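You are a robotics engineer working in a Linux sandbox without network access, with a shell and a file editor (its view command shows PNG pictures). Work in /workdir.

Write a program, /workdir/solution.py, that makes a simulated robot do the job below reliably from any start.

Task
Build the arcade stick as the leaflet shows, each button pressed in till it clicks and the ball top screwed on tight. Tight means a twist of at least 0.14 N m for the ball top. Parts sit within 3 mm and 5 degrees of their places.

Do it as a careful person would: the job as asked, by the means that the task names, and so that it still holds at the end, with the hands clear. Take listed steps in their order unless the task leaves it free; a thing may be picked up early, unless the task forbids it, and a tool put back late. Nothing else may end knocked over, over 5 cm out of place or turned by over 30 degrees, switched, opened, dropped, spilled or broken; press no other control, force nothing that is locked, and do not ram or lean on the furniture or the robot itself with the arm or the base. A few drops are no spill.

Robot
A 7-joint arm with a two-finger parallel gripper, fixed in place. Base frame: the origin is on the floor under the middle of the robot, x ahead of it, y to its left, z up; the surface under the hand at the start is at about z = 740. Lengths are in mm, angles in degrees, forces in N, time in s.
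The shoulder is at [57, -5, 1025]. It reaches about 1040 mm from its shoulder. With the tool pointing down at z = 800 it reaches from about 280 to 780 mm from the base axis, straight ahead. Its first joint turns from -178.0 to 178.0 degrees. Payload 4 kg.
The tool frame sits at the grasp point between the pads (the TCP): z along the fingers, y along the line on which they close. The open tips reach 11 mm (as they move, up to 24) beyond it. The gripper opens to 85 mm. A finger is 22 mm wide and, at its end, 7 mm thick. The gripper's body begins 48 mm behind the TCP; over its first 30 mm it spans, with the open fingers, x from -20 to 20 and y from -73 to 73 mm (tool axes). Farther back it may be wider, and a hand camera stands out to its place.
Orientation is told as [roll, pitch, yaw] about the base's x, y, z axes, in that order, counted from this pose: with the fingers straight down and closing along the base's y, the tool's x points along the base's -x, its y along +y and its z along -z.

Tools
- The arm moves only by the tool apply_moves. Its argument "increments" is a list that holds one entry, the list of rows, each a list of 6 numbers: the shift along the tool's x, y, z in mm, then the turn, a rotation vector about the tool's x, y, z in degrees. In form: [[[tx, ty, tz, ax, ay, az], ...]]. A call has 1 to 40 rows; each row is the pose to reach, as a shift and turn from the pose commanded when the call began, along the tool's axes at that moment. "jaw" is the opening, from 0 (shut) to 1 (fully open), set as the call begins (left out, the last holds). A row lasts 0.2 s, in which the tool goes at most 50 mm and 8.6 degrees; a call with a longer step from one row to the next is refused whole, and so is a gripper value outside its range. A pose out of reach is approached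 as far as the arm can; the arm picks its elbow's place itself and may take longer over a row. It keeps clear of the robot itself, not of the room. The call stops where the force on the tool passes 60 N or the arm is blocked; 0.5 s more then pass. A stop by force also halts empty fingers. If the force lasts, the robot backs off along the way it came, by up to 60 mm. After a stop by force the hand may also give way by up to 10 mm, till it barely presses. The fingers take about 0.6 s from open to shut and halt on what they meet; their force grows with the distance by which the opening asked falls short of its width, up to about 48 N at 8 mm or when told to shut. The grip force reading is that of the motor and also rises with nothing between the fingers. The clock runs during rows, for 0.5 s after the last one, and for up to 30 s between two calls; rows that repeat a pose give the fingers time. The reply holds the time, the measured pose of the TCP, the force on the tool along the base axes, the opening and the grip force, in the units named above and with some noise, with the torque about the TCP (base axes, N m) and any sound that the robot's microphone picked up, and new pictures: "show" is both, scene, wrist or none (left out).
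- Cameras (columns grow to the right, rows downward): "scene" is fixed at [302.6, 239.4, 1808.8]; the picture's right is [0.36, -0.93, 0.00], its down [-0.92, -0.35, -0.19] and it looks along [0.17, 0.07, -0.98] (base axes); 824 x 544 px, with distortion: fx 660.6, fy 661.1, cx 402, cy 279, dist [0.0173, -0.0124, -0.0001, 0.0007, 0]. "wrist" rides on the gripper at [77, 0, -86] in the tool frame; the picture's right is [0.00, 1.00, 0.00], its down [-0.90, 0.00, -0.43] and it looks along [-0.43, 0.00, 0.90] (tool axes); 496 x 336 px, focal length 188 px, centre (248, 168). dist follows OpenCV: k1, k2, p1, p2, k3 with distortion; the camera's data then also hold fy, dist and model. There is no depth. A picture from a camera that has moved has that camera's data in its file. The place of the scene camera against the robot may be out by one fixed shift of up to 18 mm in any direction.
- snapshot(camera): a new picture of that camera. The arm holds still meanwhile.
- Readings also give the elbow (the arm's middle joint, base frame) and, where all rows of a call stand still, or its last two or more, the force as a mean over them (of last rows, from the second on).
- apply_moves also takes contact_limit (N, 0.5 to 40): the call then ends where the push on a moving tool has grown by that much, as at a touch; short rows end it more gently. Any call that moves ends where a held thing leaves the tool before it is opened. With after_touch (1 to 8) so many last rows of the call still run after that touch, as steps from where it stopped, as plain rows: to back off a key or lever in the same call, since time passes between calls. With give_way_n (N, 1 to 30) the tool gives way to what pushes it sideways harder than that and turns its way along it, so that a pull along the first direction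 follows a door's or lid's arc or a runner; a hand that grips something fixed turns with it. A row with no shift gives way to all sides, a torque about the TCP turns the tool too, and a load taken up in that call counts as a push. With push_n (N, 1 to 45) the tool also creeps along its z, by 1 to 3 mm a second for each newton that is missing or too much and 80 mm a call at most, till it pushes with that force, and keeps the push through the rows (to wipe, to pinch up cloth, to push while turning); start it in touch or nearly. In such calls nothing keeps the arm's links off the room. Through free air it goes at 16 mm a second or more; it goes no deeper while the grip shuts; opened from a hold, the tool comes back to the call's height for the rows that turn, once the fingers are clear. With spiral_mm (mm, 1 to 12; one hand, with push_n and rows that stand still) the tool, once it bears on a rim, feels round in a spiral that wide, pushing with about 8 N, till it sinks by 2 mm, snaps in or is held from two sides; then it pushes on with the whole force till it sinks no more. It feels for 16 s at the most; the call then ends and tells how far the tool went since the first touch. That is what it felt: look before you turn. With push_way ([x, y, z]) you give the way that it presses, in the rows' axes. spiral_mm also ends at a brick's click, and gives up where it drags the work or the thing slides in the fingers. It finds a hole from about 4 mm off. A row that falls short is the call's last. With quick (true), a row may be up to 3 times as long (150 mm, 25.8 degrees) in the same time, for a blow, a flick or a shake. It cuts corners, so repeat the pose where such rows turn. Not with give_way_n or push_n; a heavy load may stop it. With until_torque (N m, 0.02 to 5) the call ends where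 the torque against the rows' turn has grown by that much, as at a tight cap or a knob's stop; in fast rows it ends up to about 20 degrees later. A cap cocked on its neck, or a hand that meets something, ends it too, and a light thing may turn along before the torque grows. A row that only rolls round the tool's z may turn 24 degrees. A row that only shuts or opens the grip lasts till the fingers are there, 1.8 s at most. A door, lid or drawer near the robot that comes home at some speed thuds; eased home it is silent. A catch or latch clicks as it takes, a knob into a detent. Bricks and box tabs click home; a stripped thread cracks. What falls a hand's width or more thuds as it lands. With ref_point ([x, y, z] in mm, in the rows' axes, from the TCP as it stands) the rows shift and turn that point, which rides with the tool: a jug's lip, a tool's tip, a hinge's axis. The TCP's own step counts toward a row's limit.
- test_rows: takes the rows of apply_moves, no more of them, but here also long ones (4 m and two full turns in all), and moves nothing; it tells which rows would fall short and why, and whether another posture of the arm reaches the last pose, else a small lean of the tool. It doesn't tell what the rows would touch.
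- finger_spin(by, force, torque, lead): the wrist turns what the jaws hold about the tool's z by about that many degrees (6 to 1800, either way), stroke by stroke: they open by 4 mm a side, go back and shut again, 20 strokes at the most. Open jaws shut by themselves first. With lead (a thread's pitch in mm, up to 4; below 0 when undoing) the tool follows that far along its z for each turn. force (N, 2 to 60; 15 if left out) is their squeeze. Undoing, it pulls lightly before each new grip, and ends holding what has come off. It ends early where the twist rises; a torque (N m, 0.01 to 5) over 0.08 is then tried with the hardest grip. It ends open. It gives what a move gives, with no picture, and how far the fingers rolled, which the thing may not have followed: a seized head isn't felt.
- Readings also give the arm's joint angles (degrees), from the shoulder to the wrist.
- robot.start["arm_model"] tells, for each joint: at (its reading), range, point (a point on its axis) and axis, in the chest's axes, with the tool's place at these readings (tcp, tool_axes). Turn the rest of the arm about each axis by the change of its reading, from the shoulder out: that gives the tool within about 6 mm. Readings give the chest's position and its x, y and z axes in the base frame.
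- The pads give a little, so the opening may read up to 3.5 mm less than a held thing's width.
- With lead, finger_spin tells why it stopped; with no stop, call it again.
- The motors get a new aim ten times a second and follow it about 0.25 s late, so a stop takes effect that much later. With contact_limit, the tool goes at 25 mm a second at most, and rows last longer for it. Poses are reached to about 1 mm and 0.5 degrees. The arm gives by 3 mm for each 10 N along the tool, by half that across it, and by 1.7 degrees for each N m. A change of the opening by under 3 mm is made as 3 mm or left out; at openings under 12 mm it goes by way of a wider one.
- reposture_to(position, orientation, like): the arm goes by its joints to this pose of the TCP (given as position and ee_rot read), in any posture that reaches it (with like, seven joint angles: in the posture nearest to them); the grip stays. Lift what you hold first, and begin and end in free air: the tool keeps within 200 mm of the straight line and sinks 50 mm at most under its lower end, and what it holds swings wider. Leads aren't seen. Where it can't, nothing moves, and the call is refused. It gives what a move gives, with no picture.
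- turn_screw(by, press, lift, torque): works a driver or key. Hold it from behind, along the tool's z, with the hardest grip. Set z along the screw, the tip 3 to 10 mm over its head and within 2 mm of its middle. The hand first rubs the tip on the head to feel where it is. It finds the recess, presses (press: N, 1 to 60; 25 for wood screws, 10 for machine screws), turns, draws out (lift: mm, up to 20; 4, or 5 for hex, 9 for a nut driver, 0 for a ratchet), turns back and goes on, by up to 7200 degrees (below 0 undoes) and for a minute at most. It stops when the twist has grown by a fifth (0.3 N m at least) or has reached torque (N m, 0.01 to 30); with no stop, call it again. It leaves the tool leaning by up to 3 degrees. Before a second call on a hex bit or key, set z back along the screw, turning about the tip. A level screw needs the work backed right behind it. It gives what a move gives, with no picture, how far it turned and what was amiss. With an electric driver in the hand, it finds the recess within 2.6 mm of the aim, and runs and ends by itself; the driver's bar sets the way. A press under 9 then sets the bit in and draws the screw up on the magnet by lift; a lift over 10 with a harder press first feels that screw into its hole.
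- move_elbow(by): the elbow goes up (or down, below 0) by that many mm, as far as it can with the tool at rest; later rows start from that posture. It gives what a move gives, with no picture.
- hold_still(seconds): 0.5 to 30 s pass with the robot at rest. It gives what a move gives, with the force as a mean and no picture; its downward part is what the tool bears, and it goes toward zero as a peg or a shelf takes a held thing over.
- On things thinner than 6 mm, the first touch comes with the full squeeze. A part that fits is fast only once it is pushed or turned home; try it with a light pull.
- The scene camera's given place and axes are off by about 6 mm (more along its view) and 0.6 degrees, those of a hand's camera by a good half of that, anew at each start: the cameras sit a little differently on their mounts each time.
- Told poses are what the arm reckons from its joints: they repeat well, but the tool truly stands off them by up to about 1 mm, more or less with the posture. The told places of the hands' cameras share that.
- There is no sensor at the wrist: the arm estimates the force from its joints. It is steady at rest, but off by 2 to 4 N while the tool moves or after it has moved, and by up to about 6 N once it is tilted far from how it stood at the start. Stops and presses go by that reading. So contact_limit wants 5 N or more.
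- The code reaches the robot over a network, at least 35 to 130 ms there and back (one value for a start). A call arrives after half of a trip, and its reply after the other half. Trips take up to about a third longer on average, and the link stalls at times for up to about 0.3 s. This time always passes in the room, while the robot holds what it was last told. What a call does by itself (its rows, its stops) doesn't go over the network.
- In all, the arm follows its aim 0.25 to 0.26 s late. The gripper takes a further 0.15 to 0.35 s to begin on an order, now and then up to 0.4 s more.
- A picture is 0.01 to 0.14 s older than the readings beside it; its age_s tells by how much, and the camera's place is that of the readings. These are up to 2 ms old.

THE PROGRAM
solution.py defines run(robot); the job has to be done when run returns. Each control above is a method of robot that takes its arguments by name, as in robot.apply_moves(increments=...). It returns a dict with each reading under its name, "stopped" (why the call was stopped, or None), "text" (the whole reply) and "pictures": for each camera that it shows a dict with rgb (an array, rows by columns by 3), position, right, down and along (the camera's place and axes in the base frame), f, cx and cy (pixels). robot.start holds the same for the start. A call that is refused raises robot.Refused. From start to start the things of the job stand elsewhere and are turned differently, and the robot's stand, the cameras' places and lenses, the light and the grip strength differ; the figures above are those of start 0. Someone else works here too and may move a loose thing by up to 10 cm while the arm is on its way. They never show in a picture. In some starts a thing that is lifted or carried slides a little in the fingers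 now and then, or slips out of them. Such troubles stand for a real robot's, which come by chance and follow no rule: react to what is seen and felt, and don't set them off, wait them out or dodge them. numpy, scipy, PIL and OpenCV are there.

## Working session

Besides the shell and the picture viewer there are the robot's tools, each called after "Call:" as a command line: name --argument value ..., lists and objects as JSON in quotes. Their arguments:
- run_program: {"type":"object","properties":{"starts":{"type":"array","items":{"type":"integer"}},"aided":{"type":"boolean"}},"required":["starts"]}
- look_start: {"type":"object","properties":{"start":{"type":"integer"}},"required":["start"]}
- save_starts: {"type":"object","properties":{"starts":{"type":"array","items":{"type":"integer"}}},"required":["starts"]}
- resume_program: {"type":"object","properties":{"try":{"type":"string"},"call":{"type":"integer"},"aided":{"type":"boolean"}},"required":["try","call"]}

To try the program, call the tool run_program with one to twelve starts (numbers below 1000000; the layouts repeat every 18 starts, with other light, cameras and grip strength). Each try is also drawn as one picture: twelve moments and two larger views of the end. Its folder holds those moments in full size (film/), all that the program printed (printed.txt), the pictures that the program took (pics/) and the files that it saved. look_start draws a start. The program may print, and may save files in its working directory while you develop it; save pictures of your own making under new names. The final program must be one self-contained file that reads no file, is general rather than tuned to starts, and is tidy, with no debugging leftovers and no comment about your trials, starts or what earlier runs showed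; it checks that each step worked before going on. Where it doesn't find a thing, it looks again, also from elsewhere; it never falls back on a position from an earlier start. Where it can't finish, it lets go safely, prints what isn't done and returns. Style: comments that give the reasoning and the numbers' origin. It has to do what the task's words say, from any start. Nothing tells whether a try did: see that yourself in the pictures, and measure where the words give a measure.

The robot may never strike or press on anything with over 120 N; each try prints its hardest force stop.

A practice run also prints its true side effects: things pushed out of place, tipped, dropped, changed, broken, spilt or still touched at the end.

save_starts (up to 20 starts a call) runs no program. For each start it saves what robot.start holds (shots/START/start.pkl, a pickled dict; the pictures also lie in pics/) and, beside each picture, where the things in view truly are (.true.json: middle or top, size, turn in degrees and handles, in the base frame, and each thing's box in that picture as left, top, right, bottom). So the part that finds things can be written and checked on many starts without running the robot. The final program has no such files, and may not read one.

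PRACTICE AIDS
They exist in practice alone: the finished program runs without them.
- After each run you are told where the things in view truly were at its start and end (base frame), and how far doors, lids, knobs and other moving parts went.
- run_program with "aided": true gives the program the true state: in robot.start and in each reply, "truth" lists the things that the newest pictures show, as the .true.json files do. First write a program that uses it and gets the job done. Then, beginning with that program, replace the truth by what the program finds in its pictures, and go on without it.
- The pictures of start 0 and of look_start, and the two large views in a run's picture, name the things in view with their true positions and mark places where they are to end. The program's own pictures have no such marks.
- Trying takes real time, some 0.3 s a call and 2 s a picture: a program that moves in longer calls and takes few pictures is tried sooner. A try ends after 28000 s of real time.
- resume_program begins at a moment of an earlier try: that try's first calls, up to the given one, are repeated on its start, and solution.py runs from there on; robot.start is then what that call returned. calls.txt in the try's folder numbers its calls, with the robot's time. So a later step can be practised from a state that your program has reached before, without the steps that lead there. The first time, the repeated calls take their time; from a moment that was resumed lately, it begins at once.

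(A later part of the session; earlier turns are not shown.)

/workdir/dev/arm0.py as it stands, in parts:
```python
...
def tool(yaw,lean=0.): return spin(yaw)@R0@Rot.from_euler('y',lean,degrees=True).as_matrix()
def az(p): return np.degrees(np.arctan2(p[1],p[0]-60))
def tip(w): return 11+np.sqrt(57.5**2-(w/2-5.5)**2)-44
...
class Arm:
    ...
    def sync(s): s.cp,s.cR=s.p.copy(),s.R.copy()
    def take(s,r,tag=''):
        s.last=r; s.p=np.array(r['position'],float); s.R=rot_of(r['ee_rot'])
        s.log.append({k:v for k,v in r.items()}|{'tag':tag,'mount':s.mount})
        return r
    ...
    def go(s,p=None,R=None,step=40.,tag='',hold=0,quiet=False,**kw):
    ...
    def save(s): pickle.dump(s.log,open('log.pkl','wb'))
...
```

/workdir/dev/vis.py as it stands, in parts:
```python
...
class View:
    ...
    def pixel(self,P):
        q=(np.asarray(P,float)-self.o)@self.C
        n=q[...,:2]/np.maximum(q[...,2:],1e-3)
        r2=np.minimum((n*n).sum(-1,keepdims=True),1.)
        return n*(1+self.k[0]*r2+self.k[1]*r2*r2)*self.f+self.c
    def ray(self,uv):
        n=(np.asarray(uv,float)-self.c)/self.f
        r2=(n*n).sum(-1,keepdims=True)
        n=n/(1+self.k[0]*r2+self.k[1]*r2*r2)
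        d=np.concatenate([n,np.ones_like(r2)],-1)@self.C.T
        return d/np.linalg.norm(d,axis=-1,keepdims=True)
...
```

View /workdir/dev/s.png

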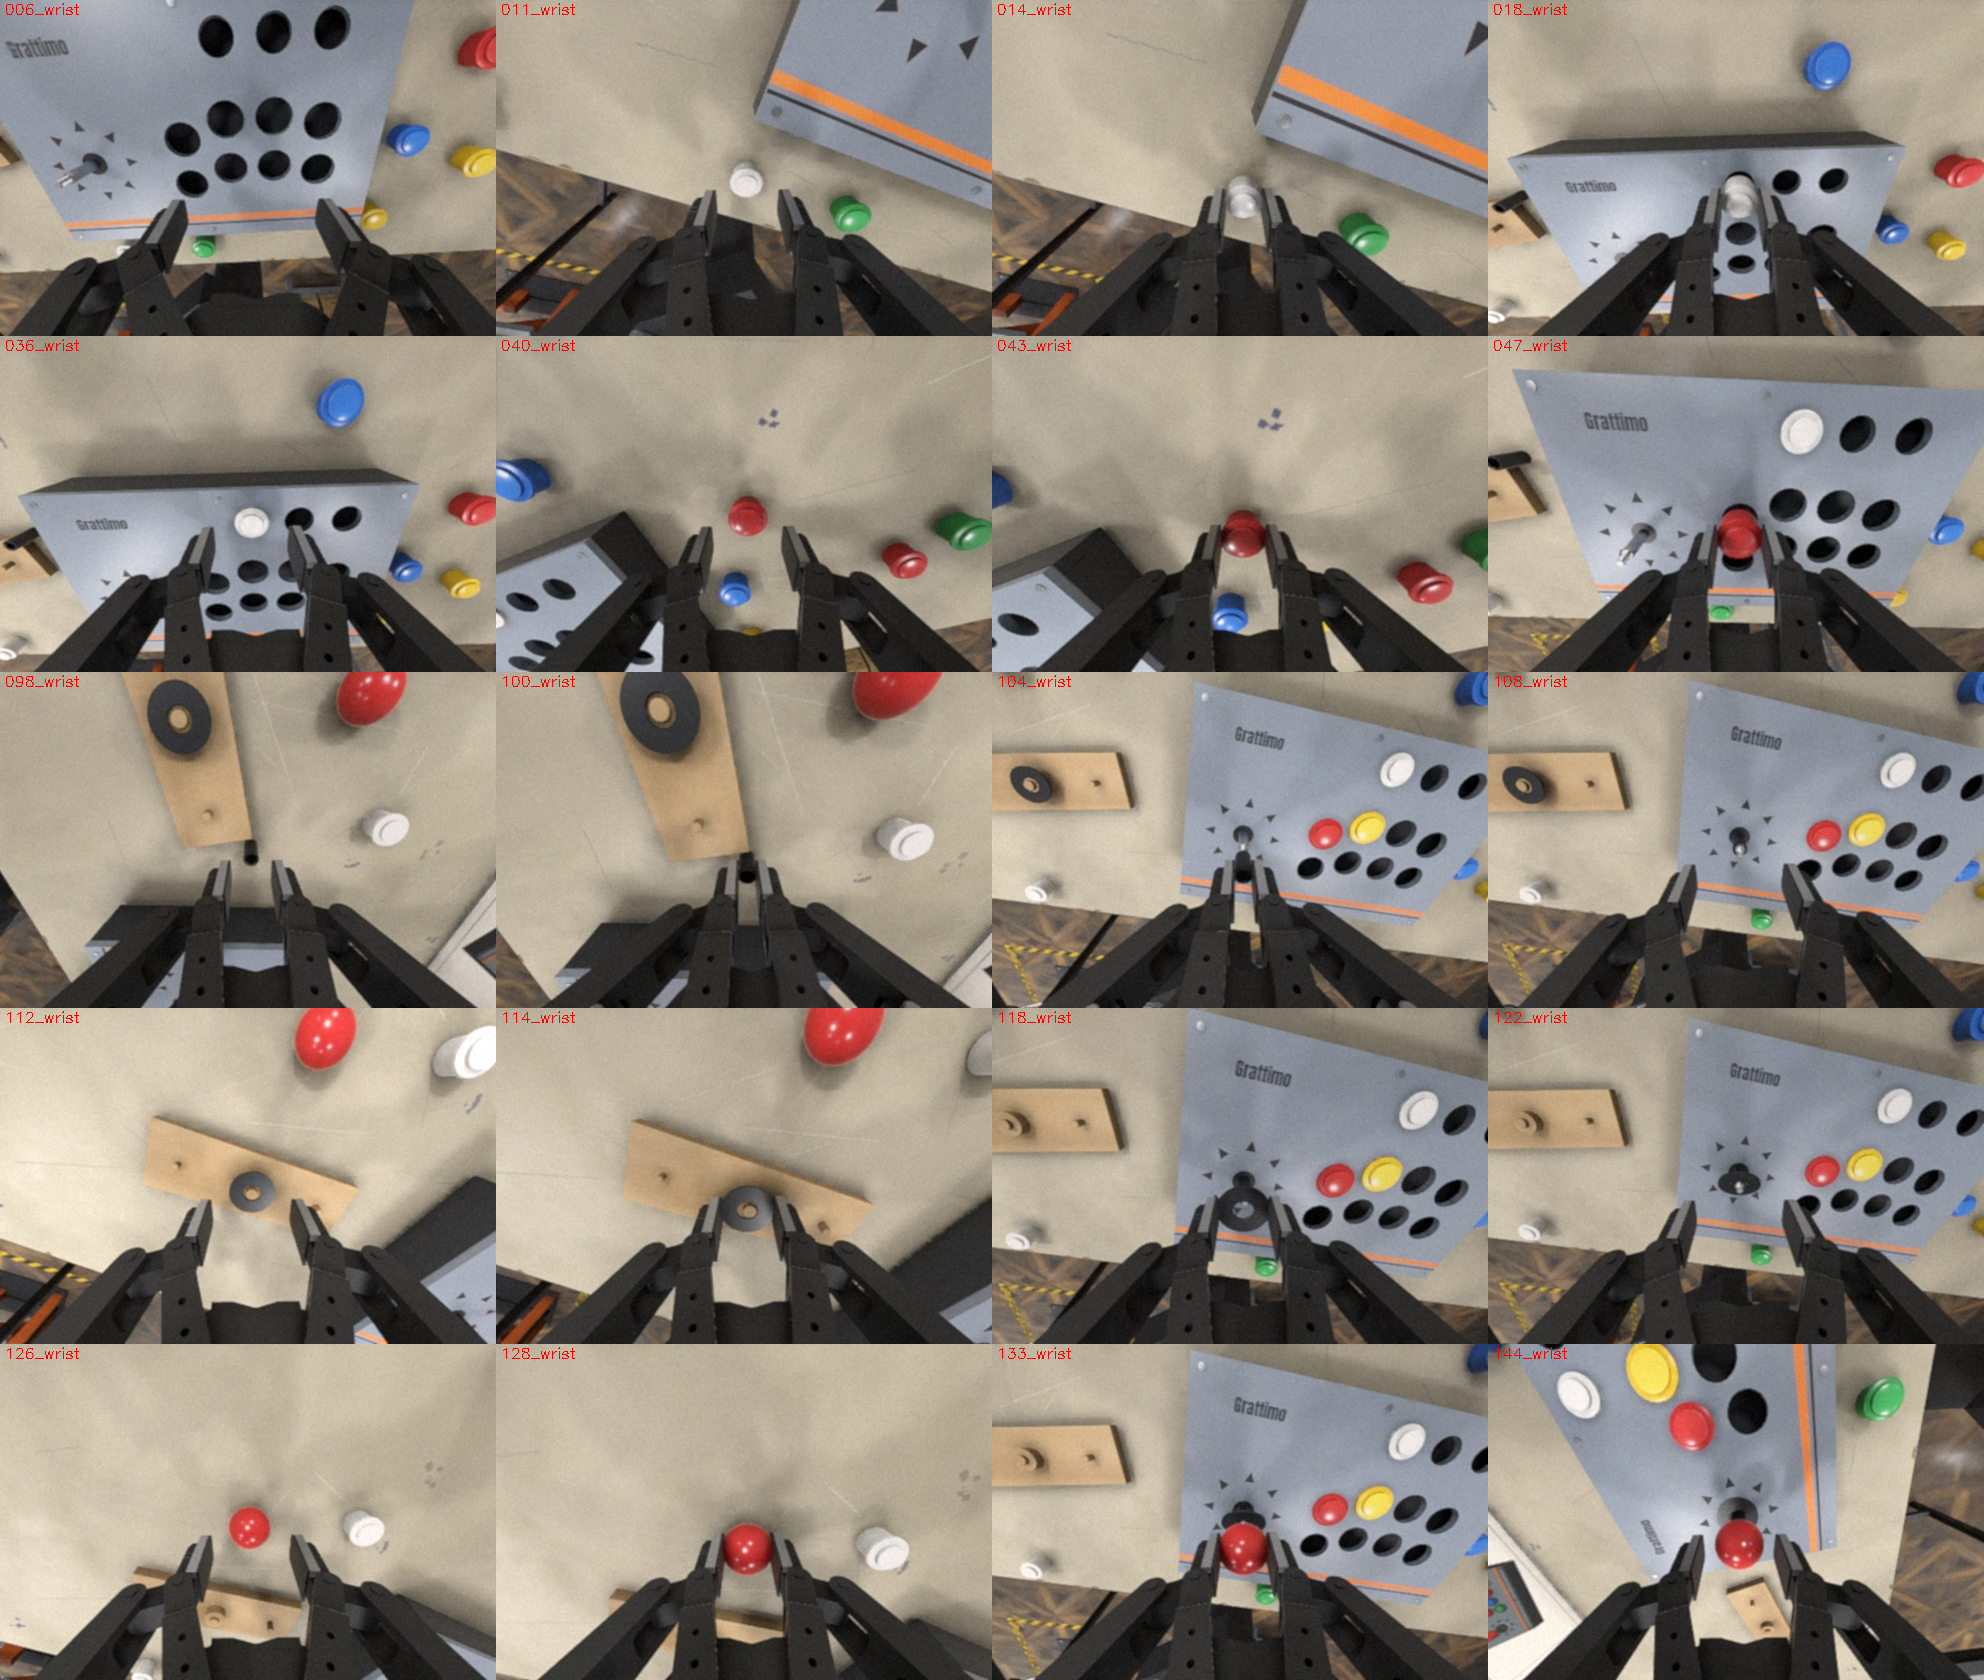

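```bash
cd /workdir && python - <<'E'
import json,glob,numpy as np
for k in range(18):
    T={}
    for f in glob.glob(f'shots/{k}/pics/*.true.json'):
        for t in json.load(open(f))['things']: T[(t['name'],tuple(t['centre']))]=t
    s=''
    for (n,c),t in T.items():
        if n in('ball top','arcade stick case','shaft sleeve','dust washer'):
            s+=f" {n.split()[-1]} r{np.hypot(c[0]-60,c[1]):.0f} a{np.degrees(np.arctan2(c[1],c[0]-60)):.0f} t{t['tilt']} y{t['yaw']:.0f}|"
    r=[np.hypot(c[0]-60,c[1]) for (n,c) in T if 'button' in n]
    print(k,s,len(r),int(min(r)),int(max(r)), set(n for n,c in T if 'button' not in n)-{'ball top','arcade stick case','shaft sleeve','dust washer'})
E
python - <<'E'
import cv2,numpy as np
ims=[]
for n in ('040','041','042','044'):
    im=cv2.imread(f'/workdir/runs/007_start11/pics/{n}_wrist.png'); f=im.astype(float)
    m=(f[...,2]>1.8*f[...,1])&(f[...,2]>60)
    nn,lab,st,c=cv2.connectedComponentsWithStats(m.astype(np.uint8)); i=1+st[1:,4].argmax(); x,y=c[i].astype(int)
    im=cv2.copyMakeBorder(im,50,50,50,50,0)
    ims.append(cv2.resize(im[y+10:y+90,x+10:x+90],None,fx=5,fy=5,interpolation=cv2.INTER_CUBIC))
cv2.imwrite('/workdir/dev/s.png',np.hstack(ims))
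E
grep ball runs/007_start11/printed.txt | cut -c1-200; cat runs/007_start11/calls.txt | head -20 | cut -c1-200
```

```text
0  case r538 a46 t0 y-45| sleeve r619 a67 t0 y-16| washer r621 a77 t0 y-34| top r727 a73 t0 y-1| 11 382 729 set()
1  case r648 a55 t0 y-45| sleeve r890 a76 t0 y99| washer r821 a77 t0 y-42| top r734 a79 t0 y53| 11 498 875 set()
2  case r541 a52 t0 y-45| sleeve r734 a68 t0 y63| washer r676 a76 t0 y-57| top r732 a85 t0 y-35| 11 392 724 {'peg block'}
3  case r577 a40 t0 y128| sleeve r715 a76 t0 y21| washer r653 a67 t0 y-40| top r432 a63 t0 y-38| 11 391 729 set()
4  case r589 a41 t0 y-45| sleeve r576 a82 t0 y104| washer r667 a67 t0 y-45| top r592 a65 t0 y-48| 11 443 781 {'peg block'}
5  case r508 a47 t0 y139| sleeve r740 a71 t0 y143| washer r688 a71 t0 y-45| top r602 a67 t0 y-46| 11 528 851 set()
6  case r591 a35 t0 y31| sleeve r524 a78 t0 y98| washer r613 a62 t0 y-51| top r581 a76 t0 y-143| 11 463 802 {'peg block'}
7  case r488 a46 t0 y-45| sleeve r626 a39 t0 y-120| washer r669 a74 t0 y-49| top r535 a91 t0 y134| 11 328 708 set()
8  case r428 a-11 t0 y-90| sleeve r551 a14 t0 y23| washer r453 a24 t0 y-79| top r298 a27 t0 y-101| 11 333 657 {'peg block'}
9  case r535 a45 t0 y53| sleeve r596 a76 t0 y-70| washer r707 a78 t0 y-34| top r671 a90 t0 y-130| 11 455 811 set()
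10  case r616 a48 t0 y-166| sleeve r696 a83 t0 y61| washer r802 a67 t0 y-49| top r547 a71 t0 y-163| 11 558 851 set()
11  case r491 a52 t0 y-45| sleeve r546 a72 t0 y-111| washer r703 a77 t0 y-6| top r768 a85 t104 y31| 11 331 657 {'peg block'}
12  case r569 a40 t0 y-63| sleeve r631 a80 t0 y143| washer r648 a69 t0 y-30| top r741 a63 t0 y169| 11 560 867 set()
13  case r638 a46 t0 y-45| sleeve r695 a80 t0 y-153| washer r718 a69 t0 y-47| top r809 a69 t0 y128| 11 498 808 set()
14  case r541 a52 t0 y-45| sleeve r667 a86 t0 y27| washer r694 a75 t0 y-56| top r858 a79 t104 y128| 11 384 764 {'peg block'}
15  case r594 a37 t0 y-45| sleeve r505 a67 t0 y73| washer r672 a61 t0 y-48| top r669 a75 t0 y13| 11 521 806 set()
16  case r562 a47 t0 y-33| sleeve r682 a86 t0 y174| washer r715 a74 t0 y-56| top r551 a82 t0 y-69| 11 504 781 set()
17  case r589 a41 t0 y-45| sleeve r529 a79 t0 y163| washer r603 a69 t0 y-12| top r717 a79 t0 y-80| 11 434 799 {'peg block'}
ball p [128.1 765.6 825.8] err [-0.9  0.6  0.8] [0.28 0.1  0.04] F [0.6, -0.5, 0.7] w 84.7 0.0 None 61.6 
ball p [120.2 675.3 825.8] err [-0.72 -0.06  0.8 ] [0.19 0.   0.04] F [1.2, -0.5, 1.4] w 84.7 0.0 None 63.2 
ball p [ 50.6 711.9 826.4] err [-1.3   0.19  1.4 ] [ 0.38 -0.3   0.05] F [-1.3, -0.4, 1.1] w 84.7 0.0 None 65.7 
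ball p [194.7 699.  825.7] err [-0.62  0.23  0.7 ] [ 0.02  0.3  -0.34] F [1.4, -0.4, 0.1] w 84.7 0.0 None 69.5 
1 5.5 s reposture_to
2 7.7 s apply_moves
3 10.8 s apply_moves
4 13.6 s apply_moves
5 16.5 s apply_moves
6 19.3 s apply_moves
7 21.8 s apply_moves
8 22.6 s apply_moves
9 25.5 s apply_moves
10 26.7 s apply_moves
11 27.9 s apply_moves
12 29.7 s apply_moves
13 31.1 s apply_moves
14 33.8 s apply_moves
15 35.0 s apply_moves
16 35.9 s apply_moves
17 37.9 s apply_moves
18 40.5 s apply_moves
19 41.8 s apply_moves
20 42.6 s apply_moves
```

View /workdir/dev/s.png

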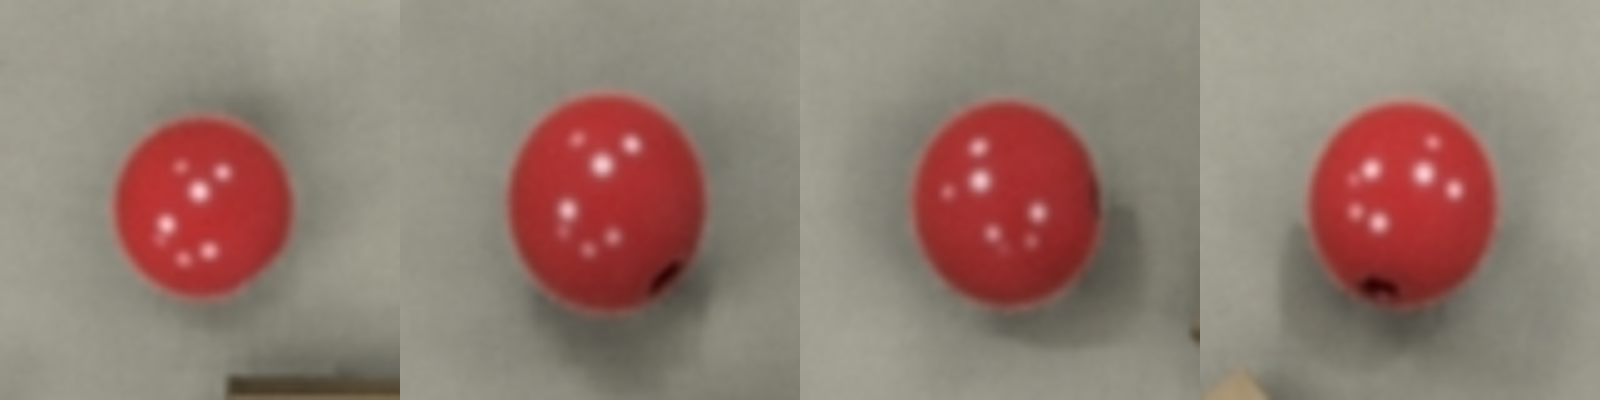

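```bash
cd /workdir && cat > dev/t.py <<'E'
import pickle,sys
exec(open('dev/vis.py').read())
L=pickle.load(open('runs/007_start11/log.pkl','rb'))
for r in L:
    if r['tag']=='ball':
        v=View(r['pictures']['wrist'],r['mount']); t=[t for t in r['truth'] if t['name']=='ball top'][0]; c=np.array(t['centre'],float); c[2]=757.3
        f=v.rgb; m=(f[...,0]>1.6*f[...,1]); m=ndi.binary_fill_holes(ndi.binary_closing(m,iterations=2))
        p=v.pixel(c); lab,n=ndi.label(m); m=lab==lab[int(p[1]),int(p[0])]
        g=np.where(ndi.binary_erosion(m),ndi.gaussian_filter(f[...,0],1),255); y,x=np.unravel_index(g.argmin(),g.shape)
        yy,xx=np.nonzero(m); d0=v.ray([xx.mean(),yy.mean()]); c=v.o+d0*(c[2]-v.o[2])/d0[2]
        d=v.ray([x,y]); b=(c-v.o)@d; q=v.o+b*d-c; h=q-d*np.sqrt(max(16.5**2-q@q,0)); h/=np.linalg.norm(h)
        print(t,c.round(1),g.min(),np.degrees(np.arctan2(h[1],h[0])),np.degrees(np.arcsin(h[2])))
E
python dev/t.py
```

```text
{'name': 'ball top', 'centre': [129.0, 765.0, 756.0], 'size': [35.0, 35.0, 34.0], 'yaw': 31.0, 'tilt': 104, 'foot_top_z': [731.0, 781.0]} [129.6 764.8 757.3] 138.97882 -28.42950122809706 26.18254522770902
{'name': 'ball top', 'centre': [129.0, 765.0, 756.0], 'size': [35.0, 35.0, 34.0], 'yaw': 31.0, 'tilt': 104, 'foot_top_z': [731.0, 781.0]} [130.4 764.9 757.3] 67.876724 -56.30084921240102 9.883250582460366
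{'name': 'ball top', 'centre': [129.0, 765.0, 756.0], 'size': [35.0, 35.0, 34.0], 'yaw': 31.0, 'tilt': 104, 'foot_top_z': [731.0, 781.0]} [130.4 764.3 757.3] 110.37099 -63.87917910232808 24.663667487945848
{'name': 'ball top', 'centre': [129.0, 765.0, 756.0], 'size': [35.0, 35.0, 34.0], 'yaw': 31.0, 'tilt': 104, 'foot_top_z': [731.0, 781.0]} [129.9 764.9 757.3] 66.62554 -60.66019709785517 11.865409813091137
```

```bash
cd /workdir && cat > dev/e5.py <<'E'
def run(robot):
    a=Arm(robot); T={}
    for t in robot.start['truth']: T.setdefault(t['name'],[]).append(t)
    try:
        b=T['ball top'][0]; p=np.array(b['centre'],float); p[2]=757; A=az(p); yaw=b['yaw']-90
        yaw=A+180+((yaw-A)%360-180)
        a.take(robot.reposture_to(position=[60+600*np.cos(np.radians(A)),600*np.sin(np.radians(A)),950.],orientation=[0,0,float(A-180)],like=[A,30,0,80,0,70,0])); a.sync()
        q=np.array([60+480*np.cos(np.radians(2)),480*np.sin(np.radians(2)),757.])
        q=np.array([20.,560,757])
        def at(c,R,back=0): return c-R[:,2]*(tip(35)-8+back),R
        def ball(): 
            r=a.go(hold=8,show='wrist'); b=[t for t in r['truth'] if t['name']=='ball top'][0]; print('BALL',b['centre'],b['yaw'],b['tilt']); return b
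        l0=10
        for d in (8,12,15,20,20,15):
            R=tool(yaw,l0); a.go(*at(p+[0,0,70],R),jaw=.7); a.go(*at(p,R),step=15); a.go(jaw=0.,hold=5); print('w',a.last['gripper_width'])
            a.go(a.cp+[0,0,60]); yaw=az(q)+180; R=tool(yaw,l0+d); a.go(*at(q+[0,0,60],R)); a.go(*at(q+[0,0,5],R))
            a.go(*at(q+[0,0,-4],R),step=1,contact_limit=5); a.go(a.cp+[0,0,.3],hold=1); a.go(jaw=.6,hold=5); a.go(a.cp+[0,0,50])
            b=ball(); b=ball(); p=np.array([*b['centre'][:2],757.]); l0=0
            yaw=b['yaw']-90; yaw=az(p)+180+((yaw-az(p))%360-180)
    finally: a.save()
E
cat dev/vis.py dev/arm0.py dev/e5.py > solution.py; python - <<'E'
import json
for t in json.load(open('/workdir/shots/11/pics/000_scene.true.json'))['things']: print(t['name'],t['centre'])
E
```

```text
arcade stick case [360.0, 389.0, 784.0]
shaft sleeve [232.0, 518.0, 753.0]
dust washer [217.0, 685.0, 762.0]
red button [532.0, 192.0, 752.0]
yellow button [597.0, 315.0, 752.0]
green button [648.0, 11.0, 752.0]
blue button [691.0, 168.0, 752.0]
green button [472.0, 107.0, 752.0]
blue button [348.0, 187.0, 752.0]
red button [598.0, 59.0, 752.0]
yellow button [641.0, 243.0, 752.0]
white button [272.0, 255.0, 752.0]
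white button [44.0, 657.0, 752.0]
white button [135.0, 560.0, 752.0]
ball top [129.0, 765.0, 756.0]
peg block [217.0, 685.0, 752.0]
```

Call:
run_program --starts '[11]' --aided true

```text
start 11: the program ran to its end; ended at 128 s after 73 calls; force stops 0; side effects: none; picture: runs/008_start11/film.png
truly, at the start (base frame, mm): arcade stick case middle [360.0, 389.0, 784.0], turned -45.0 degrees; shaft sleeve middle [232.0, 518.0, 753.0], turned -111.0 degrees; dust washer middle [217.0, 685.0, 762.0], turned -6.0 degrees; red button middle [532.0, 192.0, 752.0], turned 74.0 degrees; yellow button middle [597.0, 315.0, 752.0], turned -82.0 degrees; green button middle [648.0, 11.0, 752.0], turned 164.0 degrees; blue button middle [691.0, 168.0, 752.0], turned -7.0 degrees; green button middle [472.0, 107.0, 752.0], turned 23.0 degrees; blue button middle [348.0, 187.0, 752.0], turned -20.0 degrees; red button middle [598.0, 59.0, 752.0], turned -6.0 degrees; yellow button middle [641.0, 243.0, 752.0], turned -164.0 degrees; white button middle [272.0, 255.0, 752.0], turned 83.0 degrees; white button middle [44.0, 657.0, 752.0], turned -52.0 degrees; white button middle [135.0, 560.0, 752.0], turned -175.0 degrees; ball top middle [129.0, 765.0, 756.0], turned 31.0 degrees; peg block middle [217.0, 685.0, 752.0], turned -6.0 degrees
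truly, at the end (base frame, mm): arcade stick case middle [360.0, 389.0, 784.0], turned -45.0 degrees; shaft sleeve middle [232.0, 518.0, 753.0], turned -111.0 degrees; dust washer middle [217.0, 685.0, 762.0], turned -6.0 degrees; red button middle [532.0, 192.0, 752.0], turned 74.0 degrees; yellow button middle [597.0, 315.0, 752.0], turned -82.0 degrees; green button middle [648.0, 11.0, 752.0], turned 164.0 degrees; blue button middle [691.0, 168.0, 752.0], turned -7.0 degrees; green button middle [472.0, 107.0, 752.0], turned 23.0 degrees; blue button middle [348.0, 187.0, 752.0], turned -20.0 degrees; red button middle [598.0, 59.0, 752.0], turned -6.0 degrees; yellow button middle [641.0, 243.0, 752.0], turned -164.0 degrees; white button middle [272.0, 255.0, 752.0], turned 83.0 degrees; white button middle [44.0, 657.0, 752.0], turned -52.0 degrees; white button middle [135.0, 560.0, 752.0], turned -175.0 degrees; ball top middle [20.0, 580.0, 756.0], turned -9.0 degrees; peg block middle [217.0, 685.0, 752.0], turned -6.0 degrees
ong as the tool got"}
BALL [20.0, 562.0, 756.0] 4.0 104
BALL [20.0, 562.0, 756.0] 4.0 104
w 33.4
 p [ 20.6 556.8 772.1] err [ 0.37 -0.04  4.2 ] [ 0.24 -0.1  -0.21] F [0.0, -1.0, 1.0] w 33.4 58.8 stopped in row 9: the force on the tool changed by as much as was asked; the commanded pose now lies on the row's line, as far along as the tool got 38.8 {'stopped in row 9': "the force on the tool changed by as much as was asked; the commanded pose now lies on the row's line, as far along as the tool got"}
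BALL [20.0, 564.0, 756.0] 4.0 104
BALL [20.0, 564.0, 756.0] 4.0 104
w 33.4
 p [ 20.  556.  772.4] err [-0.28 -0.07  4.69] [-0.27 -0.    0.28] F [1.5, -0.7, 1.4] w 33.4 58.2 stopped in row 8: the force on the tool changed by as much as was asked; the commanded pose now lies on the row's line, as far along as the tool got 58.4 {'stopped in row 8': "the force on the tool changed by as much as was asked; the commanded pose now lies on the row's line, as far along as the tool got"}
BALL [20.0, 558.0, 757.0] 10.0 81
BALL [20.0, 558.0, 757.0] 10.0 81
w 33.4
 p [ 20.8 554.8 771.5] err [ 0.43 -0.    4.18] [ 0.2  -0.   -0.01] F [0.8, -0.4, -0.1] w 33.4 58.7 stopped in row 9: the force on the tool changed by as much as was asked; the commanded pose now lies on the row's line, as far along as the tool got 78.8 {'stopped in row 9': "the force on the tool changed by as much as was asked; the commanded pose now lies on the row's line, as far along as the tool got"}
BALL [22.0, 559.0, 757.0] 12.0 54
BALL [22.0, 559.0, 757.0] 12.0 54
w 33.1
 p [ 19.5 555.  772. ] err [-0.87  0.2   4.68] [-0.13  0.2  -0.2 ] F [-0.4, -1.2, 0.9] w 33.1 58.7 stopped in row 8: the force on the tool changed by as much as was asked; the commanded pose now lies on the row's line, as far along as the tool got 98.8 {'stopped in row 8': "the force on the tool changed by as much as was asked; the commanded pose now lies on the row's line, as far along as the tool got"}
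BALL [19.0, 566.0, 757.0] 4.0 54
BALL [19.0, 566.0, 757.0] 4.0 54
w 33.1
 p [ 20.8 556.3 772.6] err [0.52 0.23 4.89] [ 0.15 -0.1   0.18] F [1.4, -1.3, 1.1] w 33.1 58.5 stopped in row 8: the force on the tool changed by as much as was asked; the commanded pose now lies on the row's line, as far along as the tool got 119.1 {'stopped in row 8': "the force on the tool changed by as much as was asked; the commanded pose now lies on the row's line, as far along as the tool got"}
BALL [20.0, 580.0, 756.0] -9.0 104
BALL [20.0, 580.0, 756.0] -9.0 104
```

Call:
save_starts --starts '[18,19,20,21,22,23,24,25,26,27,28,29,30,31,32,33,34,35]'

```text
shots/18: start.pkl, pics/000_scene.true.json, pics/000_wrist.true.json
shots/19: start.pkl, pics/000_scene.true.json, pics/000_wrist.true.json
shots/20: start.pkl, pics/000_scene.true.json, pics/000_wrist.true.json
shots/21: start.pkl, pics/000_scene.true.json, pics/000_wrist.true.json
shots/22: start.pkl, pics/000_scene.true.json, pics/000_wrist.true.json
shots/23: start.pkl, pics/000_scene.true.json, pics/000_wrist.true.json
shots/24: start.pkl, pics/000_scene.true.json, pics/000_wrist.true.json
shots/25: start.pkl, pics/000_scene.true.json, pics/000_wrist.true.json
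shots/26: start.pkl, pics/000_scene.true.json, pics/000_wrist.true.json
shots/27: start.pkl, pics/000_scene.true.json, pics/000_wrist.true.json
shots/28: start.pkl, pics/000_scene.true.json, pics/000_wrist.true.json
shots/29: start.pkl, pics/000_scene.true.json, pics/000_wrist.true.json
shots/30: start.pkl, pics/000_scene.true.json, pics/000_wrist.true.json
shots/31: start.pkl, pics/000_scene.true.json, pics/000_wrist.true.json
shots/32: start.pkl, pics/000_scene.true.json, pics/000_wrist.true.json
shots/33: start.pkl, pics/000_scene.true.json, pics/000_wrist.true.json
shots/34: start.pkl, pics/000_scene.true.json, pics/000_wrist.true.json
shots/35: start.pkl, pics/000_scene.true.json, pics/000_wrist.true.json
```

Call:
save_starts --starts '[36,37,38,39,40,41,42,43,44,45,46,47,48,49,50,51,52,53]'

```text
shots/36: start.pkl, pics/000_scene.true.json, pics/000_wrist.true.json
shots/37: start.pkl, pics/000_scene.true.json, pics/000_wrist.true.json
shots/38: start.pkl, pics/000_scene.true.json, pics/000_wrist.true.json
shots/39: start.pkl, pics/000_scene.true.json, pics/000_wrist.true.json
shots/40: start.pkl, pics/000_scene.true.json, pics/000_wrist.true.json
shots/41: start.pkl, pics/000_scene.true.json, pics/000_wrist.true.json
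shots/42: start.pkl, pics/000_scene.true.json, pics/000_wrist.true.json
shots/43: start.pkl, pics/000_scene.true.json, pics/000_wrist.true.json
shots/44: start.pkl, pics/000_scene.true.json, pics/000_wrist.true.json
shots/45: start.pkl, pics/000_scene.true.json, pics/000_wrist.true.json
shots/46: start.pkl, pics/000_scene.true.json, pics/000_wrist.true.json
shots/47: start.pkl, pics/000_scene.true.json, pics/000_wrist.true.json
shots/48: start.pkl, pics/000_scene.true.json, pics/000_wrist.true.json
shots/49: start.pkl, pics/000_scene.true.json, pics/000_wrist.true.json
shots/50: start.pkl, pics/000_scene.true.json, pics/000_wrist.true.json
shots/51: start.pkl, pics/000_scene.true.json, pics/000_wrist.true.json
shots/52: start.pkl, pics/000_scene.true.json, pics/000_wrist.true.json
shots/53: start.pkl, pics/000_scene.true.json, pics/000_wrist.true.json
```

```bash
cd /workdir; python - <<'E'
import pickle,numpy as np
s=pickle.load(open('shots/0/start.pkl','rb'))
print([k for k in s]); print(s['arm_model'])
for k in range(18):
    s=pickle.load(open(f'shots/{k}/start.pkl','rb')); print(k,s['position'],s['ee_rot'],s['joint angles'],s['chest position'])
for k in (18,19,36,37):
    s=pickle.load(open(f'shots/{k}/start.pkl','rb')); print(k,s['position'],s['ee_rot'],s['joint angles'],s['chest position'],s['pictures']['wrist']['f'],s['pictures']['scene']['position'])
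E
```

```text
['stopped', 'text', 'time_s', 'position', 'ee_rot', 'wrist_force', 'wrist_torque', 'gripper_width', 'grasp_force', 'joint angles', 'elbow', 'chest position', 'chest axes', 'pictures', 'arm_model']
{'at': [-31.24, 24.33, -68.58, 80.99, 22.5, 89.62, 144.41], 'range': [[-175.0, 175.0], [-126.0, 126.0], [-175.0, 175.0], [2.0, 145.0], [-175.0, 175.0], [-117.0, 117.0], [-175.0, 175.0]], 'point': [[60.0, 0.0, -128.4], [57.2, -4.6, 0.0], [128.0, -55.0, 191.7], [198.7, -95.1, 385.9], [364.7, 31.0, 387.1], [450.7, 92.8, 386.5], [450.7, 93.1, 219.0]], 'axis': [[0.0, 0.0, 1.0], [0.5187, 0.855, 0.0], [-0.3522, 0.2136, -0.9112], [-0.5359, 0.7522, 0.3835], [-0.813, -0.5822, 0.0059], [-0.5822, 0.813, 0.0008], [-0.0001, -0.0011, 1.0]], 'slides': [False, False, False, False, False, False, False], 'tcp': [450.7, 93.3, 77.0], 'tool_axes': [[-1.0, -0.0002, -0.0001], [-0.0002, 1.0, 0.0011], [0.0001, 0.0011, -1.0]]}
0 [450.7, 93.4, 1101.8] [0.1, 0.0, 0.0] [-31.2, 24.3, -68.6, 81.0, 22.5, 89.6, 144.4] [-0.0, -0.1, 1024.8]
1 [317.2, 279.7, 1096.2] [0.0, 0.0, 0.1] [44.6, 9.3, -3.2, 87.0, 0.5, 83.7, 132.3] [-0.0, 0.1, 1025.0]
2 [163.8, 429.4, 1060.1] [0.0, 0.1, -0.2] [72.5, 18.5, -5.2, 81.5, 1.6, 80.0, 102.1] [-0.1, 0.0, 1024.9]
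3 [447.1, -52.4, 1040.7] [0.0, 0.0, 0.1] [-137.2, -40.7, -83.3, 92.2, -40.4, 92.7, -126.2] [-0.0, 0.1, 1024.8]
4 [248.3, 387.2, 1061.0] [0.0, 0.0, 0.0] [63.1, 16.8, -1.1, 83.8, 0.3, 79.5, 115.8] [0.1, 0.1, 1025.0]
5 [468.0, -31.2, 1035.3] [0.0, 0.0, -0.2] [124.2, -47.2, 81.0, 92.9, 46.7, 94.6, 137.4] [0.0, 0.1, 1024.8]
6 [488.1, 243.4, 1007.0] [0.0, -0.1, 0.1] [-5.0, 42.9, -69.0, 77.3, 39.6, 85.5, 119.1] [0.0, -0.0, 1024.7]
7 [459.5, 23.3, 1040.1] [0.0, 0.0, 0.0] [-40.4, 24.8, -63.8, 90.8, 22.5, 78.6, 154.1] [0.0, 0.1, 1024.7]
8 [415.0, 197.8, 1094.4] [-0.1, 0.0, -0.1] [5.5, 15.5, -31.8, 81.9, 8.2, 84.9, 142.8] [0.0, -0.0, 1024.6]
9 [295.6, 376.8, 1072.4] [0.1, 0.0, 0.0] [57.9, 18.3, 0.1, 79.4, -0.1, 82.2, 122.3] [0.3, -0.1, 1024.8]
10 [233.3, 396.6, 1024.2] [0.0, 0.0, 0.0] [64.7, 18.3, -2.1, 88.5, 0.7, 73.2, 113.1] [0.0, 0.0, 1024.8]
11 [81.2, 452.2, 1064.7] [0.1, -0.1, 0.1] [85.0, 19.7, -3.3, 78.9, 1.2, 81.3, 91.8] [-0.1, 0.0, 1024.7]
12 [542.7, -23.5, 1013.9] [0.0, 0.1, 0.1] [20.0, 27.7, 36.9, 80.7, -16.7, 77.1, -162.4] [-0.0, -0.0, 1024.8]
13 [371.1, 271.4, 994.7] [0.0, 0.0, 0.1] [32.3, 17.7, -11.4, 95.6, 3.7, 67.1, 135.5] [-0.0, 0.0, 1024.7]
14 [243.9, 374.4, 1076.4] [0.1, 0.2, 0.0] [63.3, 14.6, -0.2, 83.8, -0.1, 81.6, 116.4] [-0.2, 0.1, 1024.9]
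15 [153.0, 391.1, 1080.3] [0.0, 0.0, 0.0] [76.9, 12.5, 0.6, 85.9, -0.2, 81.7, 103.7] [-0.0, 0.1, 1025.0]
16 [460.1, 6.9, 1094.9] [0.0, 0.0, 0.0] [-47.7, 36.2, -89.6, 82.3, 36.4, 95.9, 142.5] [0.2, 0.1, 1024.9]
17 [450.3, 291.4, 1007.3] [0.0, 0.0, 0.0] [30.8, 26.5, -9.2, 79.6, 4.3, 74.2, 139.8] [-0.1, 0.0, 1024.9]
18 [452.7, -80.7, 1096.8] [0.0, 0.0, 0.0] [2.8, 12.0, 18.8, 83.9, -3.9, 84.7, -164.1] [0.2, 0.1, 1024.7] 187.7 [ 317.6  227.8 1808.2]
19 [2.7, 376.2, 1090.8] [0.0, 0.0, 0.0] [98.1, 9.4, -0.4, 87.8, 0.1, 82.8, 81.6] [0.1, -0.0, 1024.9] 187.7 [ 300.1  310.7 1777.3]
36 [348.5, 329.4, 1084.8] [0.2, 0.1, 0.0] [52.3, 17.1, 5.6, 78.9, -1.9, 84.0, 133.2] [0.0, 0.0, 1024.7] 187.7 [ 416.3   43.9 1772.6]
37 [401.1, 144.7, 1006.5] [0.0, -0.1, 0.1] [-14.0, 16.4, -46.8, 100.6, 12.8, 68.5, 143.7] [-0.0, 0.1, 1024.7] 187.7 [ 190.6  493.1 1741.8]
```

```bash
cd /workdir && cat > dev/truth.py <<'E'
import json,glob,numpy as np,pickle
def truth(k):
    T={}
    for f in glob.glob(f'/workdir/shots/{k}/pics/*.true.json'):
        for t in json.load(open(f))['things']: T[(t['name'],tuple(t['centre']))]=t
    return list(T.values())
def start(k): return pickle.load(open(f'/workdir/shots/{k}/start.pkl','rb'))
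E
python - <<'E'
exec(open('/workdir/dev/truth.py').read())
for k0 in range(18):
  for k in (k0,k0+18,k0+36):
    T=truth(k); s=''
    for t in T:
        n,c=t['name'],t['centre']
        if n in('ball top','arcade stick case','shaft sleeve'):
            s+=f" {n.split()[-1]} r{np.hypot(c[0]-60,c[1]):.0f} a{np.degrees(np.arctan2(c[1],c[0]-60)):.0f} z{c[2]:.0f} t{t['tilt']} y{t['yaw']:.0f}|"
    r=[np.hypot(t['centre'][0]-60,t['centre'][1]) for t in T if 'button' in t['name']]
    print(k,s,len(r),int(min(r)),int(max(r)),[t['name'] for t in T if t['tilt'] and t['name']!='ball top'] or '')
E
```

```text
0  case r538 a46 z784 t0 y-45| sleeve r619 a67 z753 t0 y-16| top r727 a73 z757 t0 y-1| 11 382 729 
18  case r538 a46 z784 t0 y-45| sleeve r619 a67 z753 t0 y-16| top r727 a73 z757 t0 y-1| 11 382 729 
36  case r538 a46 z784 t0 y-45| sleeve r619 a67 z753 t0 y-16| top r727 a73 z757 t0 y-1| 10 382 729 
1  case r648 a55 z784 t0 y-45| sleeve r890 a76 z753 t0 y99| top r734 a79 z757 t0 y53| 11 498 875 
19  case r648 a55 z784 t0 y-45| sleeve r890 a76 z753 t0 y99| top r734 a79 z757 t0 y53| 11 498 875 
37  case r648 a55 z784 t0 y-45| sleeve r890 a76 z753 t0 y99| top r734 a79 z757 t0 y53| 11 498 875 
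2  case r541 a52 z784 t0 y-45| sleeve r734 a68 z753 t0 y63| top r732 a85 z757 t0 y-35| 11 392 724 
20  case r541 a52 z784 t0 y-45| sleeve r734 a68 z753 t0 y63| top r732 a85 z757 t0 y-35| 11 392 724 
38  case r541 a52 z784 t0 y-45| sleeve r734 a68 z753 t0 y63| top r732 a85 z757 t0 y-35| 11 392 724 
3  case r577 a40 z784 t0 y128| sleeve r715 a76 z753 t0 y21| top r432 a63 z757 t0 y-38| 11 391 729 
21  case r577 a40 z784 t0 y128| sleeve r715 a76 z753 t0 y21| top r432 a63 z757 t0 y-38| 11 391 729 
39  case r577 a40 z784 t0 y128| sleeve r715 a76 z753 t0 y21| top r432 a63 z757 t0 y-38| 11 391 729 
4  case r589 a41 z784 t0 y-45| sleeve r576 a82 z753 t0 y104| top r592 a65 z757 t0 y-48| 11 443 781 
22  case r589 a41 z784 t0 y-45| sleeve r576 a82 z753 t0 y105| top r592 a65 z757 t0 y-48| 11 443 781 
40  case r589 a41 z784 t0 y-45| sleeve r576 a82 z753 t0 y105| top r592 a65 z757 t0 y-48| 11 443 781 
5  case r508 a47 z784 t0 y139| sleeve r740 a71 z753 t0 y143| top r602 a67 z757 t0 y-46| 11 528 851 
23  case r508 a47 z784 t0 y139| sleeve r740 a71 z753 t0 y143| top r602 a67 z757 t0 y-46| 11 528 851 
41  case r508 a47 z784 t0 y139| sleeve r740 a71 z753 t0 y143| top r602 a67 z757 t0 y-46| 11 528 851 
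6  case r591 a35 z784 t0 y31| sleeve r524 a78 z753 t0 y98| top r581 a76 z757 t0 y-143| 11 463 802 
24  case r591 a35 z784 t0 y31| sleeve r524 a78 z753 t0 y98| top r581 a76 z757 t0 y-143| 11 464 801 
42  case r591 a35 z784 t0 y31| sleeve r524 a78 z753 t0 y98| top r581 a76 z757 t0 y-143| 11 464 801 
7  case r488 a46 z784 t0 y-45| sleeve r626 a39 z753 t0 y-120| top r535 a91 z757 t0 y134| 11 328 708 
25  case r488 a46 z784 t0 y-45| sleeve r626 a39 z753 t0 y-120| top r535 a91 z757 t0 y134| 11 328 708 
43  case r488 a46 z784 t0 y-45| sleeve r626 a39 z753 t0 y-120| top r535 a91 z757 t0 y134| 11 328 708 
8  case r428 a-11 z784 t0 y-90| sleeve r551 a14 z753 t0 y23| top r298 a27 z757 t0 y-101| 11 333 657 
26  case r428 a-11 z784 t0 y-90| sleeve r551 a14 z753 t0 y23| top r298 a27 z757 t0 y-101| 11 333 657 
44  case r428 a-11 z784 t0 y-90| sleeve r551 a14 z753 t0 y23| top r298 a27 z757 t0 y-101| 11 333 657 
9  case r535 a45 z784 t0 y53| sleeve r596 a76 z753 t0 y-70| top r671 a90 z757 t0 y-130| 11 455 811 
27  case r535 a45 z784 t0 y53| sleeve r596 a76 z753 t0 y-70| top r671 a90 z757 t0 y-130| 11 455 811 
45  case r535 a45 z784 t0 y53| sleeve r596 a76 z753 t0 y-70| top r671 a89 z757 t0 y-130| 11 455 811 
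10  case r616 a48 z784 t0 y-166| sleeve r696 a83 z753 t0 y61| top r547 a71 z757 t0 y-163| 11 558 851 
28  case r616 a48 z784 t0 y-166| sleeve r696 a83 z753 t0 y61| top r547 a71 z757 t0 y-163| 11 558 851 
46  case r616 a48 z784 t0 y-166| sleeve r696 a83 z753 t0 y61| top r547 a71 z757 t0 y-163| 11 559 851 
11  case r491 a52 z784 t0 y-45| sleeve r546 a72 z753 t0 y-111| top r768 a85 z756 t104 y31| 11 331 657 
29  case r491 a52 z784 t0 y-45| sleeve r546 a72 z753 t0 y-111| top r768 a85 z756 t104 y31| 11 331 657 
47  case r491 a52 z784 t0 y-45| sleeve r546 a72 z753 t0 y-111| top r768 a85 z756 t104 y31| 11 331 657 
12  case r569 a40 z784 t0 y-63| sleeve r631 a80 z753 t0 y143| top r741 a63 z757 t0 y169| 11 560 867 
30  case r569 a40 z784 t0 y-63| sleeve r631 a80 z753 t0 y143| top r741 a63 z757 t0 y169| 11 560 867 
48  case r569 a40 z784 t0 y-63| sleeve r631 a80 z753 t0 y143| top r741 a63 z757 t0 y169| 11 560 867 
13  case r638 a46 z784 t0 y-45| sleeve r695 a80 z753 t0 y-153| top r809 a69 z757 t0 y128| 11 498 808 
31  case r638 a46 z784 t0 y-45| sleeve r694 a80 z753 t0 y-153| top r809 a69 z757 t0 y127| 11 498 808 
49  case r638 a46 z784 t0 y-45| sleeve r695 a80 z753 t0 y-153| top r809 a69 z757 t0 y128| 11 498 808 
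14  case r541 a52 z784 t0 y-45| sleeve r667 a86 z753 t0 y27| top r858 a79 z756 t104 y128| 11 384 764 
32  case r541 a52 z784 t0 y-45| sleeve r667 a86 z753 t0 y27| top r858 a79 z756 t104 y128| 9 384 764 
50  case r541 a52 z784 t0 y-45| sleeve r667 a86 z753 t0 y27| top r858 a79 z756 t104 y128| 11 384 764 
15  case r594 a37 z784 t0 y-45| sleeve r505 a67 z753 t0 y73| top r669 a75 z757 t0 y13| 11 521 806 
33  case r594 a37 z784 t0 y-45| sleeve r505 a67 z753 t0 y74| top r669 a75 z757 t0 y13| 11 521 806 
51  case r594 a37 z784 t0 y-45| sleeve r505 a67 z753 t0 y74| top r669 a75 z757 t0 y13| 11 521 806 
16  case r562 a47 z784 t0 y-33| sleeve r682 a86 z753 t0 y174| top r551 a82 z757 t0 y-69| 11 504 781 
34  case r562 a47 z784 t0 y-33| sleeve r682 a86 z753 t0 y174| top r551 a82 z757 t0 y-70| 11 504 780 
52  case r562 a47 z784 t0 y-33| sleeve r682 a86 z753 t0 y174| top r551 a82 z757 t0 y-69| 11 504 781 
17  case r589 a41 z784 t0 y-45| sleeve r529 a79 z753 t0 y163| top r717 a79 z757 t0 y-80| 11 434 799 
35  case r589 a41 z784 t0 y-45| sleeve r529 a79 z753 t0 y163| top r717 a79 z757 t0 y-79| 11 434 799 
53  case r589 a41 z784 t0 y-45| sleeve r529 a79 z753 t0 y163| top r717 a79 z757 t0 y-80| 11 434 799 
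```

```bash
cd /workdir && cat > dev/t.py <<'E'
exec(open('dev/vis.py').read()); exec(open('dev/truth.py').read())
np.set_printoptions(precision=2,suppress=True,linewidth=200)
S={}; crops=[]
for k in range(54):
    s=start(k)
    for cam in ('scene','wrist'):
        im=s['pictures'][cam]['rgb'].astype(float); tj=json.load(open(f'shots/{k}/pics/000_{cam}.true.json'))['things']
        rings=[]; vals=[]
        for t in tj:
            l,u,r,b=t['box']; 
            if 'case' in t['name'] or 'block' in t['name'] or l<15 or u<15 or r>im.shape[1]-15 or b>(im.shape[0]-15 if cam=='scene' else 185): continue
            cx,cy,w,h=(l+r)/2,(u+b)/2,(r-l)/2,(b-u)/2
            if w<3 or not .7<w/h<1.4: continue
            yy,xx=np.mgrid[:im.shape[0],:im.shape[1]]; d=np.hypot((xx+.5-cx)/w,(yy+.5-cy)/h)
            ring_=np.median(im[(d>1.5)&(d<2)],0) if 'washer' not in t['name'] else None
            if ring_ is not None: rings.append(ring_)
            vals.append((t['name'],np.median(im[(d<.7)&((d>.45)|('washer' not in t['name']))],0),ring_))
            if 'washer' in t['name']: vals.append(('wood',np.median(im[(d<1.5)&(d>1.2)],0),None))
        if len(rings)<3: continue
        tab=np.median(rings,0); F=lambda c:np.array([np.log(c[0]/c[1]),np.log(c[2]/c[1]),np.log(c[1])])
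        S.setdefault((cam,'table'),[]).append(np.r_[F(tab)[:2],tab[1]/100])
        for n,c,rg in vals:
            S.setdefault((cam,n),[]).append(F(c+1)-F(tab if rg is None else rg))
            if rg is not None: S.setdefault((cam,'ring'),[]).append(F(rg)-F(tab))
for k,v in sorted(S.items(),key=lambda x:x[0][::-1]): print(k,len(v),*np.percentile(v,[2,50,98],axis=0).T)
E
python dev/t.py
```

```text
Traceback (most recent call last):
  File "/workdir/dev/t.py", line 10, in <module>
    l,u,r,b=t['box'];
            ~^^^^^^^
KeyError: 'box'
```

```bash
cd /workdir && sed -i "s/l,u,r,b=t\['box'\]; /l,u,r,b=t.get('box',[0,0,0,0])/" dev/t.py && python dev/t.py
```

```text
('scene', 'ball top') 52 [1.07 1.14 1.19] [0.04 0.09 0.13] [-1.28 -1.02 -0.87]
('wrist', 'ball top') 11 [1.03 1.12 1.15] [0.07 0.1  0.13] [-1.14 -1.   -0.87]
('scene', 'blue button') 104 [-0.73 -0.68 -0.52] [0.55 0.66 0.71] [-0.39 -0.23 -0.07]
('wrist', 'blue button') 19 [-0.71 -0.67 -0.48] [0.33 0.63 0.66] [-0.37 -0.21 -0.13]
('scene', 'dust washer') 49 [-0.07 -0.05 -0.02] [0.1  0.14 0.17] [-0.98 -0.2   0.19]
('wrist', 'dust washer') 13 [-0.07 -0.04  0.  ] [0.08 0.13 0.16] [-1.05 -0.66  0.06]
('scene', 'green button') 105 [-0.91 -0.86 -0.77] [-0.47 -0.44 -0.4 ] [-0.06  0.11  0.21]
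('wrist', 'green button') 17 [-0.87 -0.84 -0.68] [-0.45 -0.43 -0.35] [0.05 0.1  0.18]
('scene', 'red button') 105 [0.96 1.05 1.1 ] [0.08 0.11 0.13] [-0.89 -0.8  -0.68]
('wrist', 'red button') 11 [0.58 1.03 1.05] [0.05 0.1  0.11] [-0.83 -0.79 -0.56]
('scene', 'ring') 664 [-0.02 -0.    0.01] [-0.03  0.    0.04] [-0.14  0.    0.19]
('wrist', 'ring') 109 [-0.02  0.    0.02] [-0.02  0.    0.03] [-0.12  0.    0.16]
('scene', 'shaft sleeve') 40 [-0.06 -0.    0.05] [-0.06 -0.    0.06] [-1.65 -1.28 -1.06]
('wrist', 'shaft sleeve') 1 [-0. -0. -0.] [-0.02 -0.02 -0.02] [-1.1 -1.1 -1.1]
('scene', 'table') 54 [-0.01  0.03  0.09] [-0.18 -0.12 -0.03] [1.07 1.52 1.89]
('wrist', 'table') 28 [-0.02  0.03  0.07] [-0.19 -0.11 -0.02] [1.28 1.7  2.39]
('scene', 'white button') 153 [-0.07 -0.04  0.  ] [0.05 0.1  0.15] [-0.12  0.35  0.58]
('wrist', 'white button') 28 [-0.07 -0.03 -0.  ] [0.07 0.1  0.15] [0.14 0.31 0.45]
('scene', 'wood') 49 [0.06 0.09 0.12] [-0.16 -0.1  -0.06] [-0.14 -0.01  0.08]
('wrist', 'wood') 13 [0.05 0.08 0.12] [-0.15 -0.11 -0.06] [-0.1  -0.03  0.04]
('scene', 'yellow button') 105 [0.01 0.1  0.12] [-1.13 -1.04 -0.84] [0.17 0.31 0.45]
('wrist', 'yellow button') 22 [-0.01  0.06  0.12] [-1.05 -0.86 -0.28] [0.   0.28 0.34]
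```

```bash
cd /workdir && cat > dev/t.py <<'E'
exec(open('dev/vis.py').read())
import pickle
rows=[[],[],[]]
for run,n,(x,y) in (('006_start0','011',(250,182)),('006_start0','014',(250,195)),('006_start0','018',(250,195)),('006_start0','098',(385,157)),('006_start0','112',(252,183)),('006_start0','118',(250,200)),('006_start0','098',(250,180)),('006_start0','104',(250,185)),('007_start11','058',(250,178)),('007_start11','059',(250,178)),('007_start11','048',(250,178)),('007_start11','053',(250,178))):
    im=cv2.imread(f'runs/{run}/pics/{n}_wrist.png')[...,::-1].astype(np.float32)
    L=np.log(cv2.GaussianBlur(im,(0,0),.8)+6); b=L[...,2]-(L[...,0]+L[...,1])/2
    b-=np.median(b[:150]) if n not in('018','118','104') else -.17; c=lambda a:cv2.resize(a[y-40:y+40,x-40:x+40],None,fx=2,fy=2,interpolation=cv2.INTER_CUBIC)
    rows[0].append(c(im)); rows[1].append(np.dstack([c(128+b*500)]*3)); rows[2].append(np.dstack([c(im[...,2])]*3))
cv2.imwrite('dev/s.png',np.vstack([np.hstack(r) for r in rows]).clip(0,255)[...,::-1].astype(np.uint8))
E
python dev/t.py
```

```text
(no output)
```

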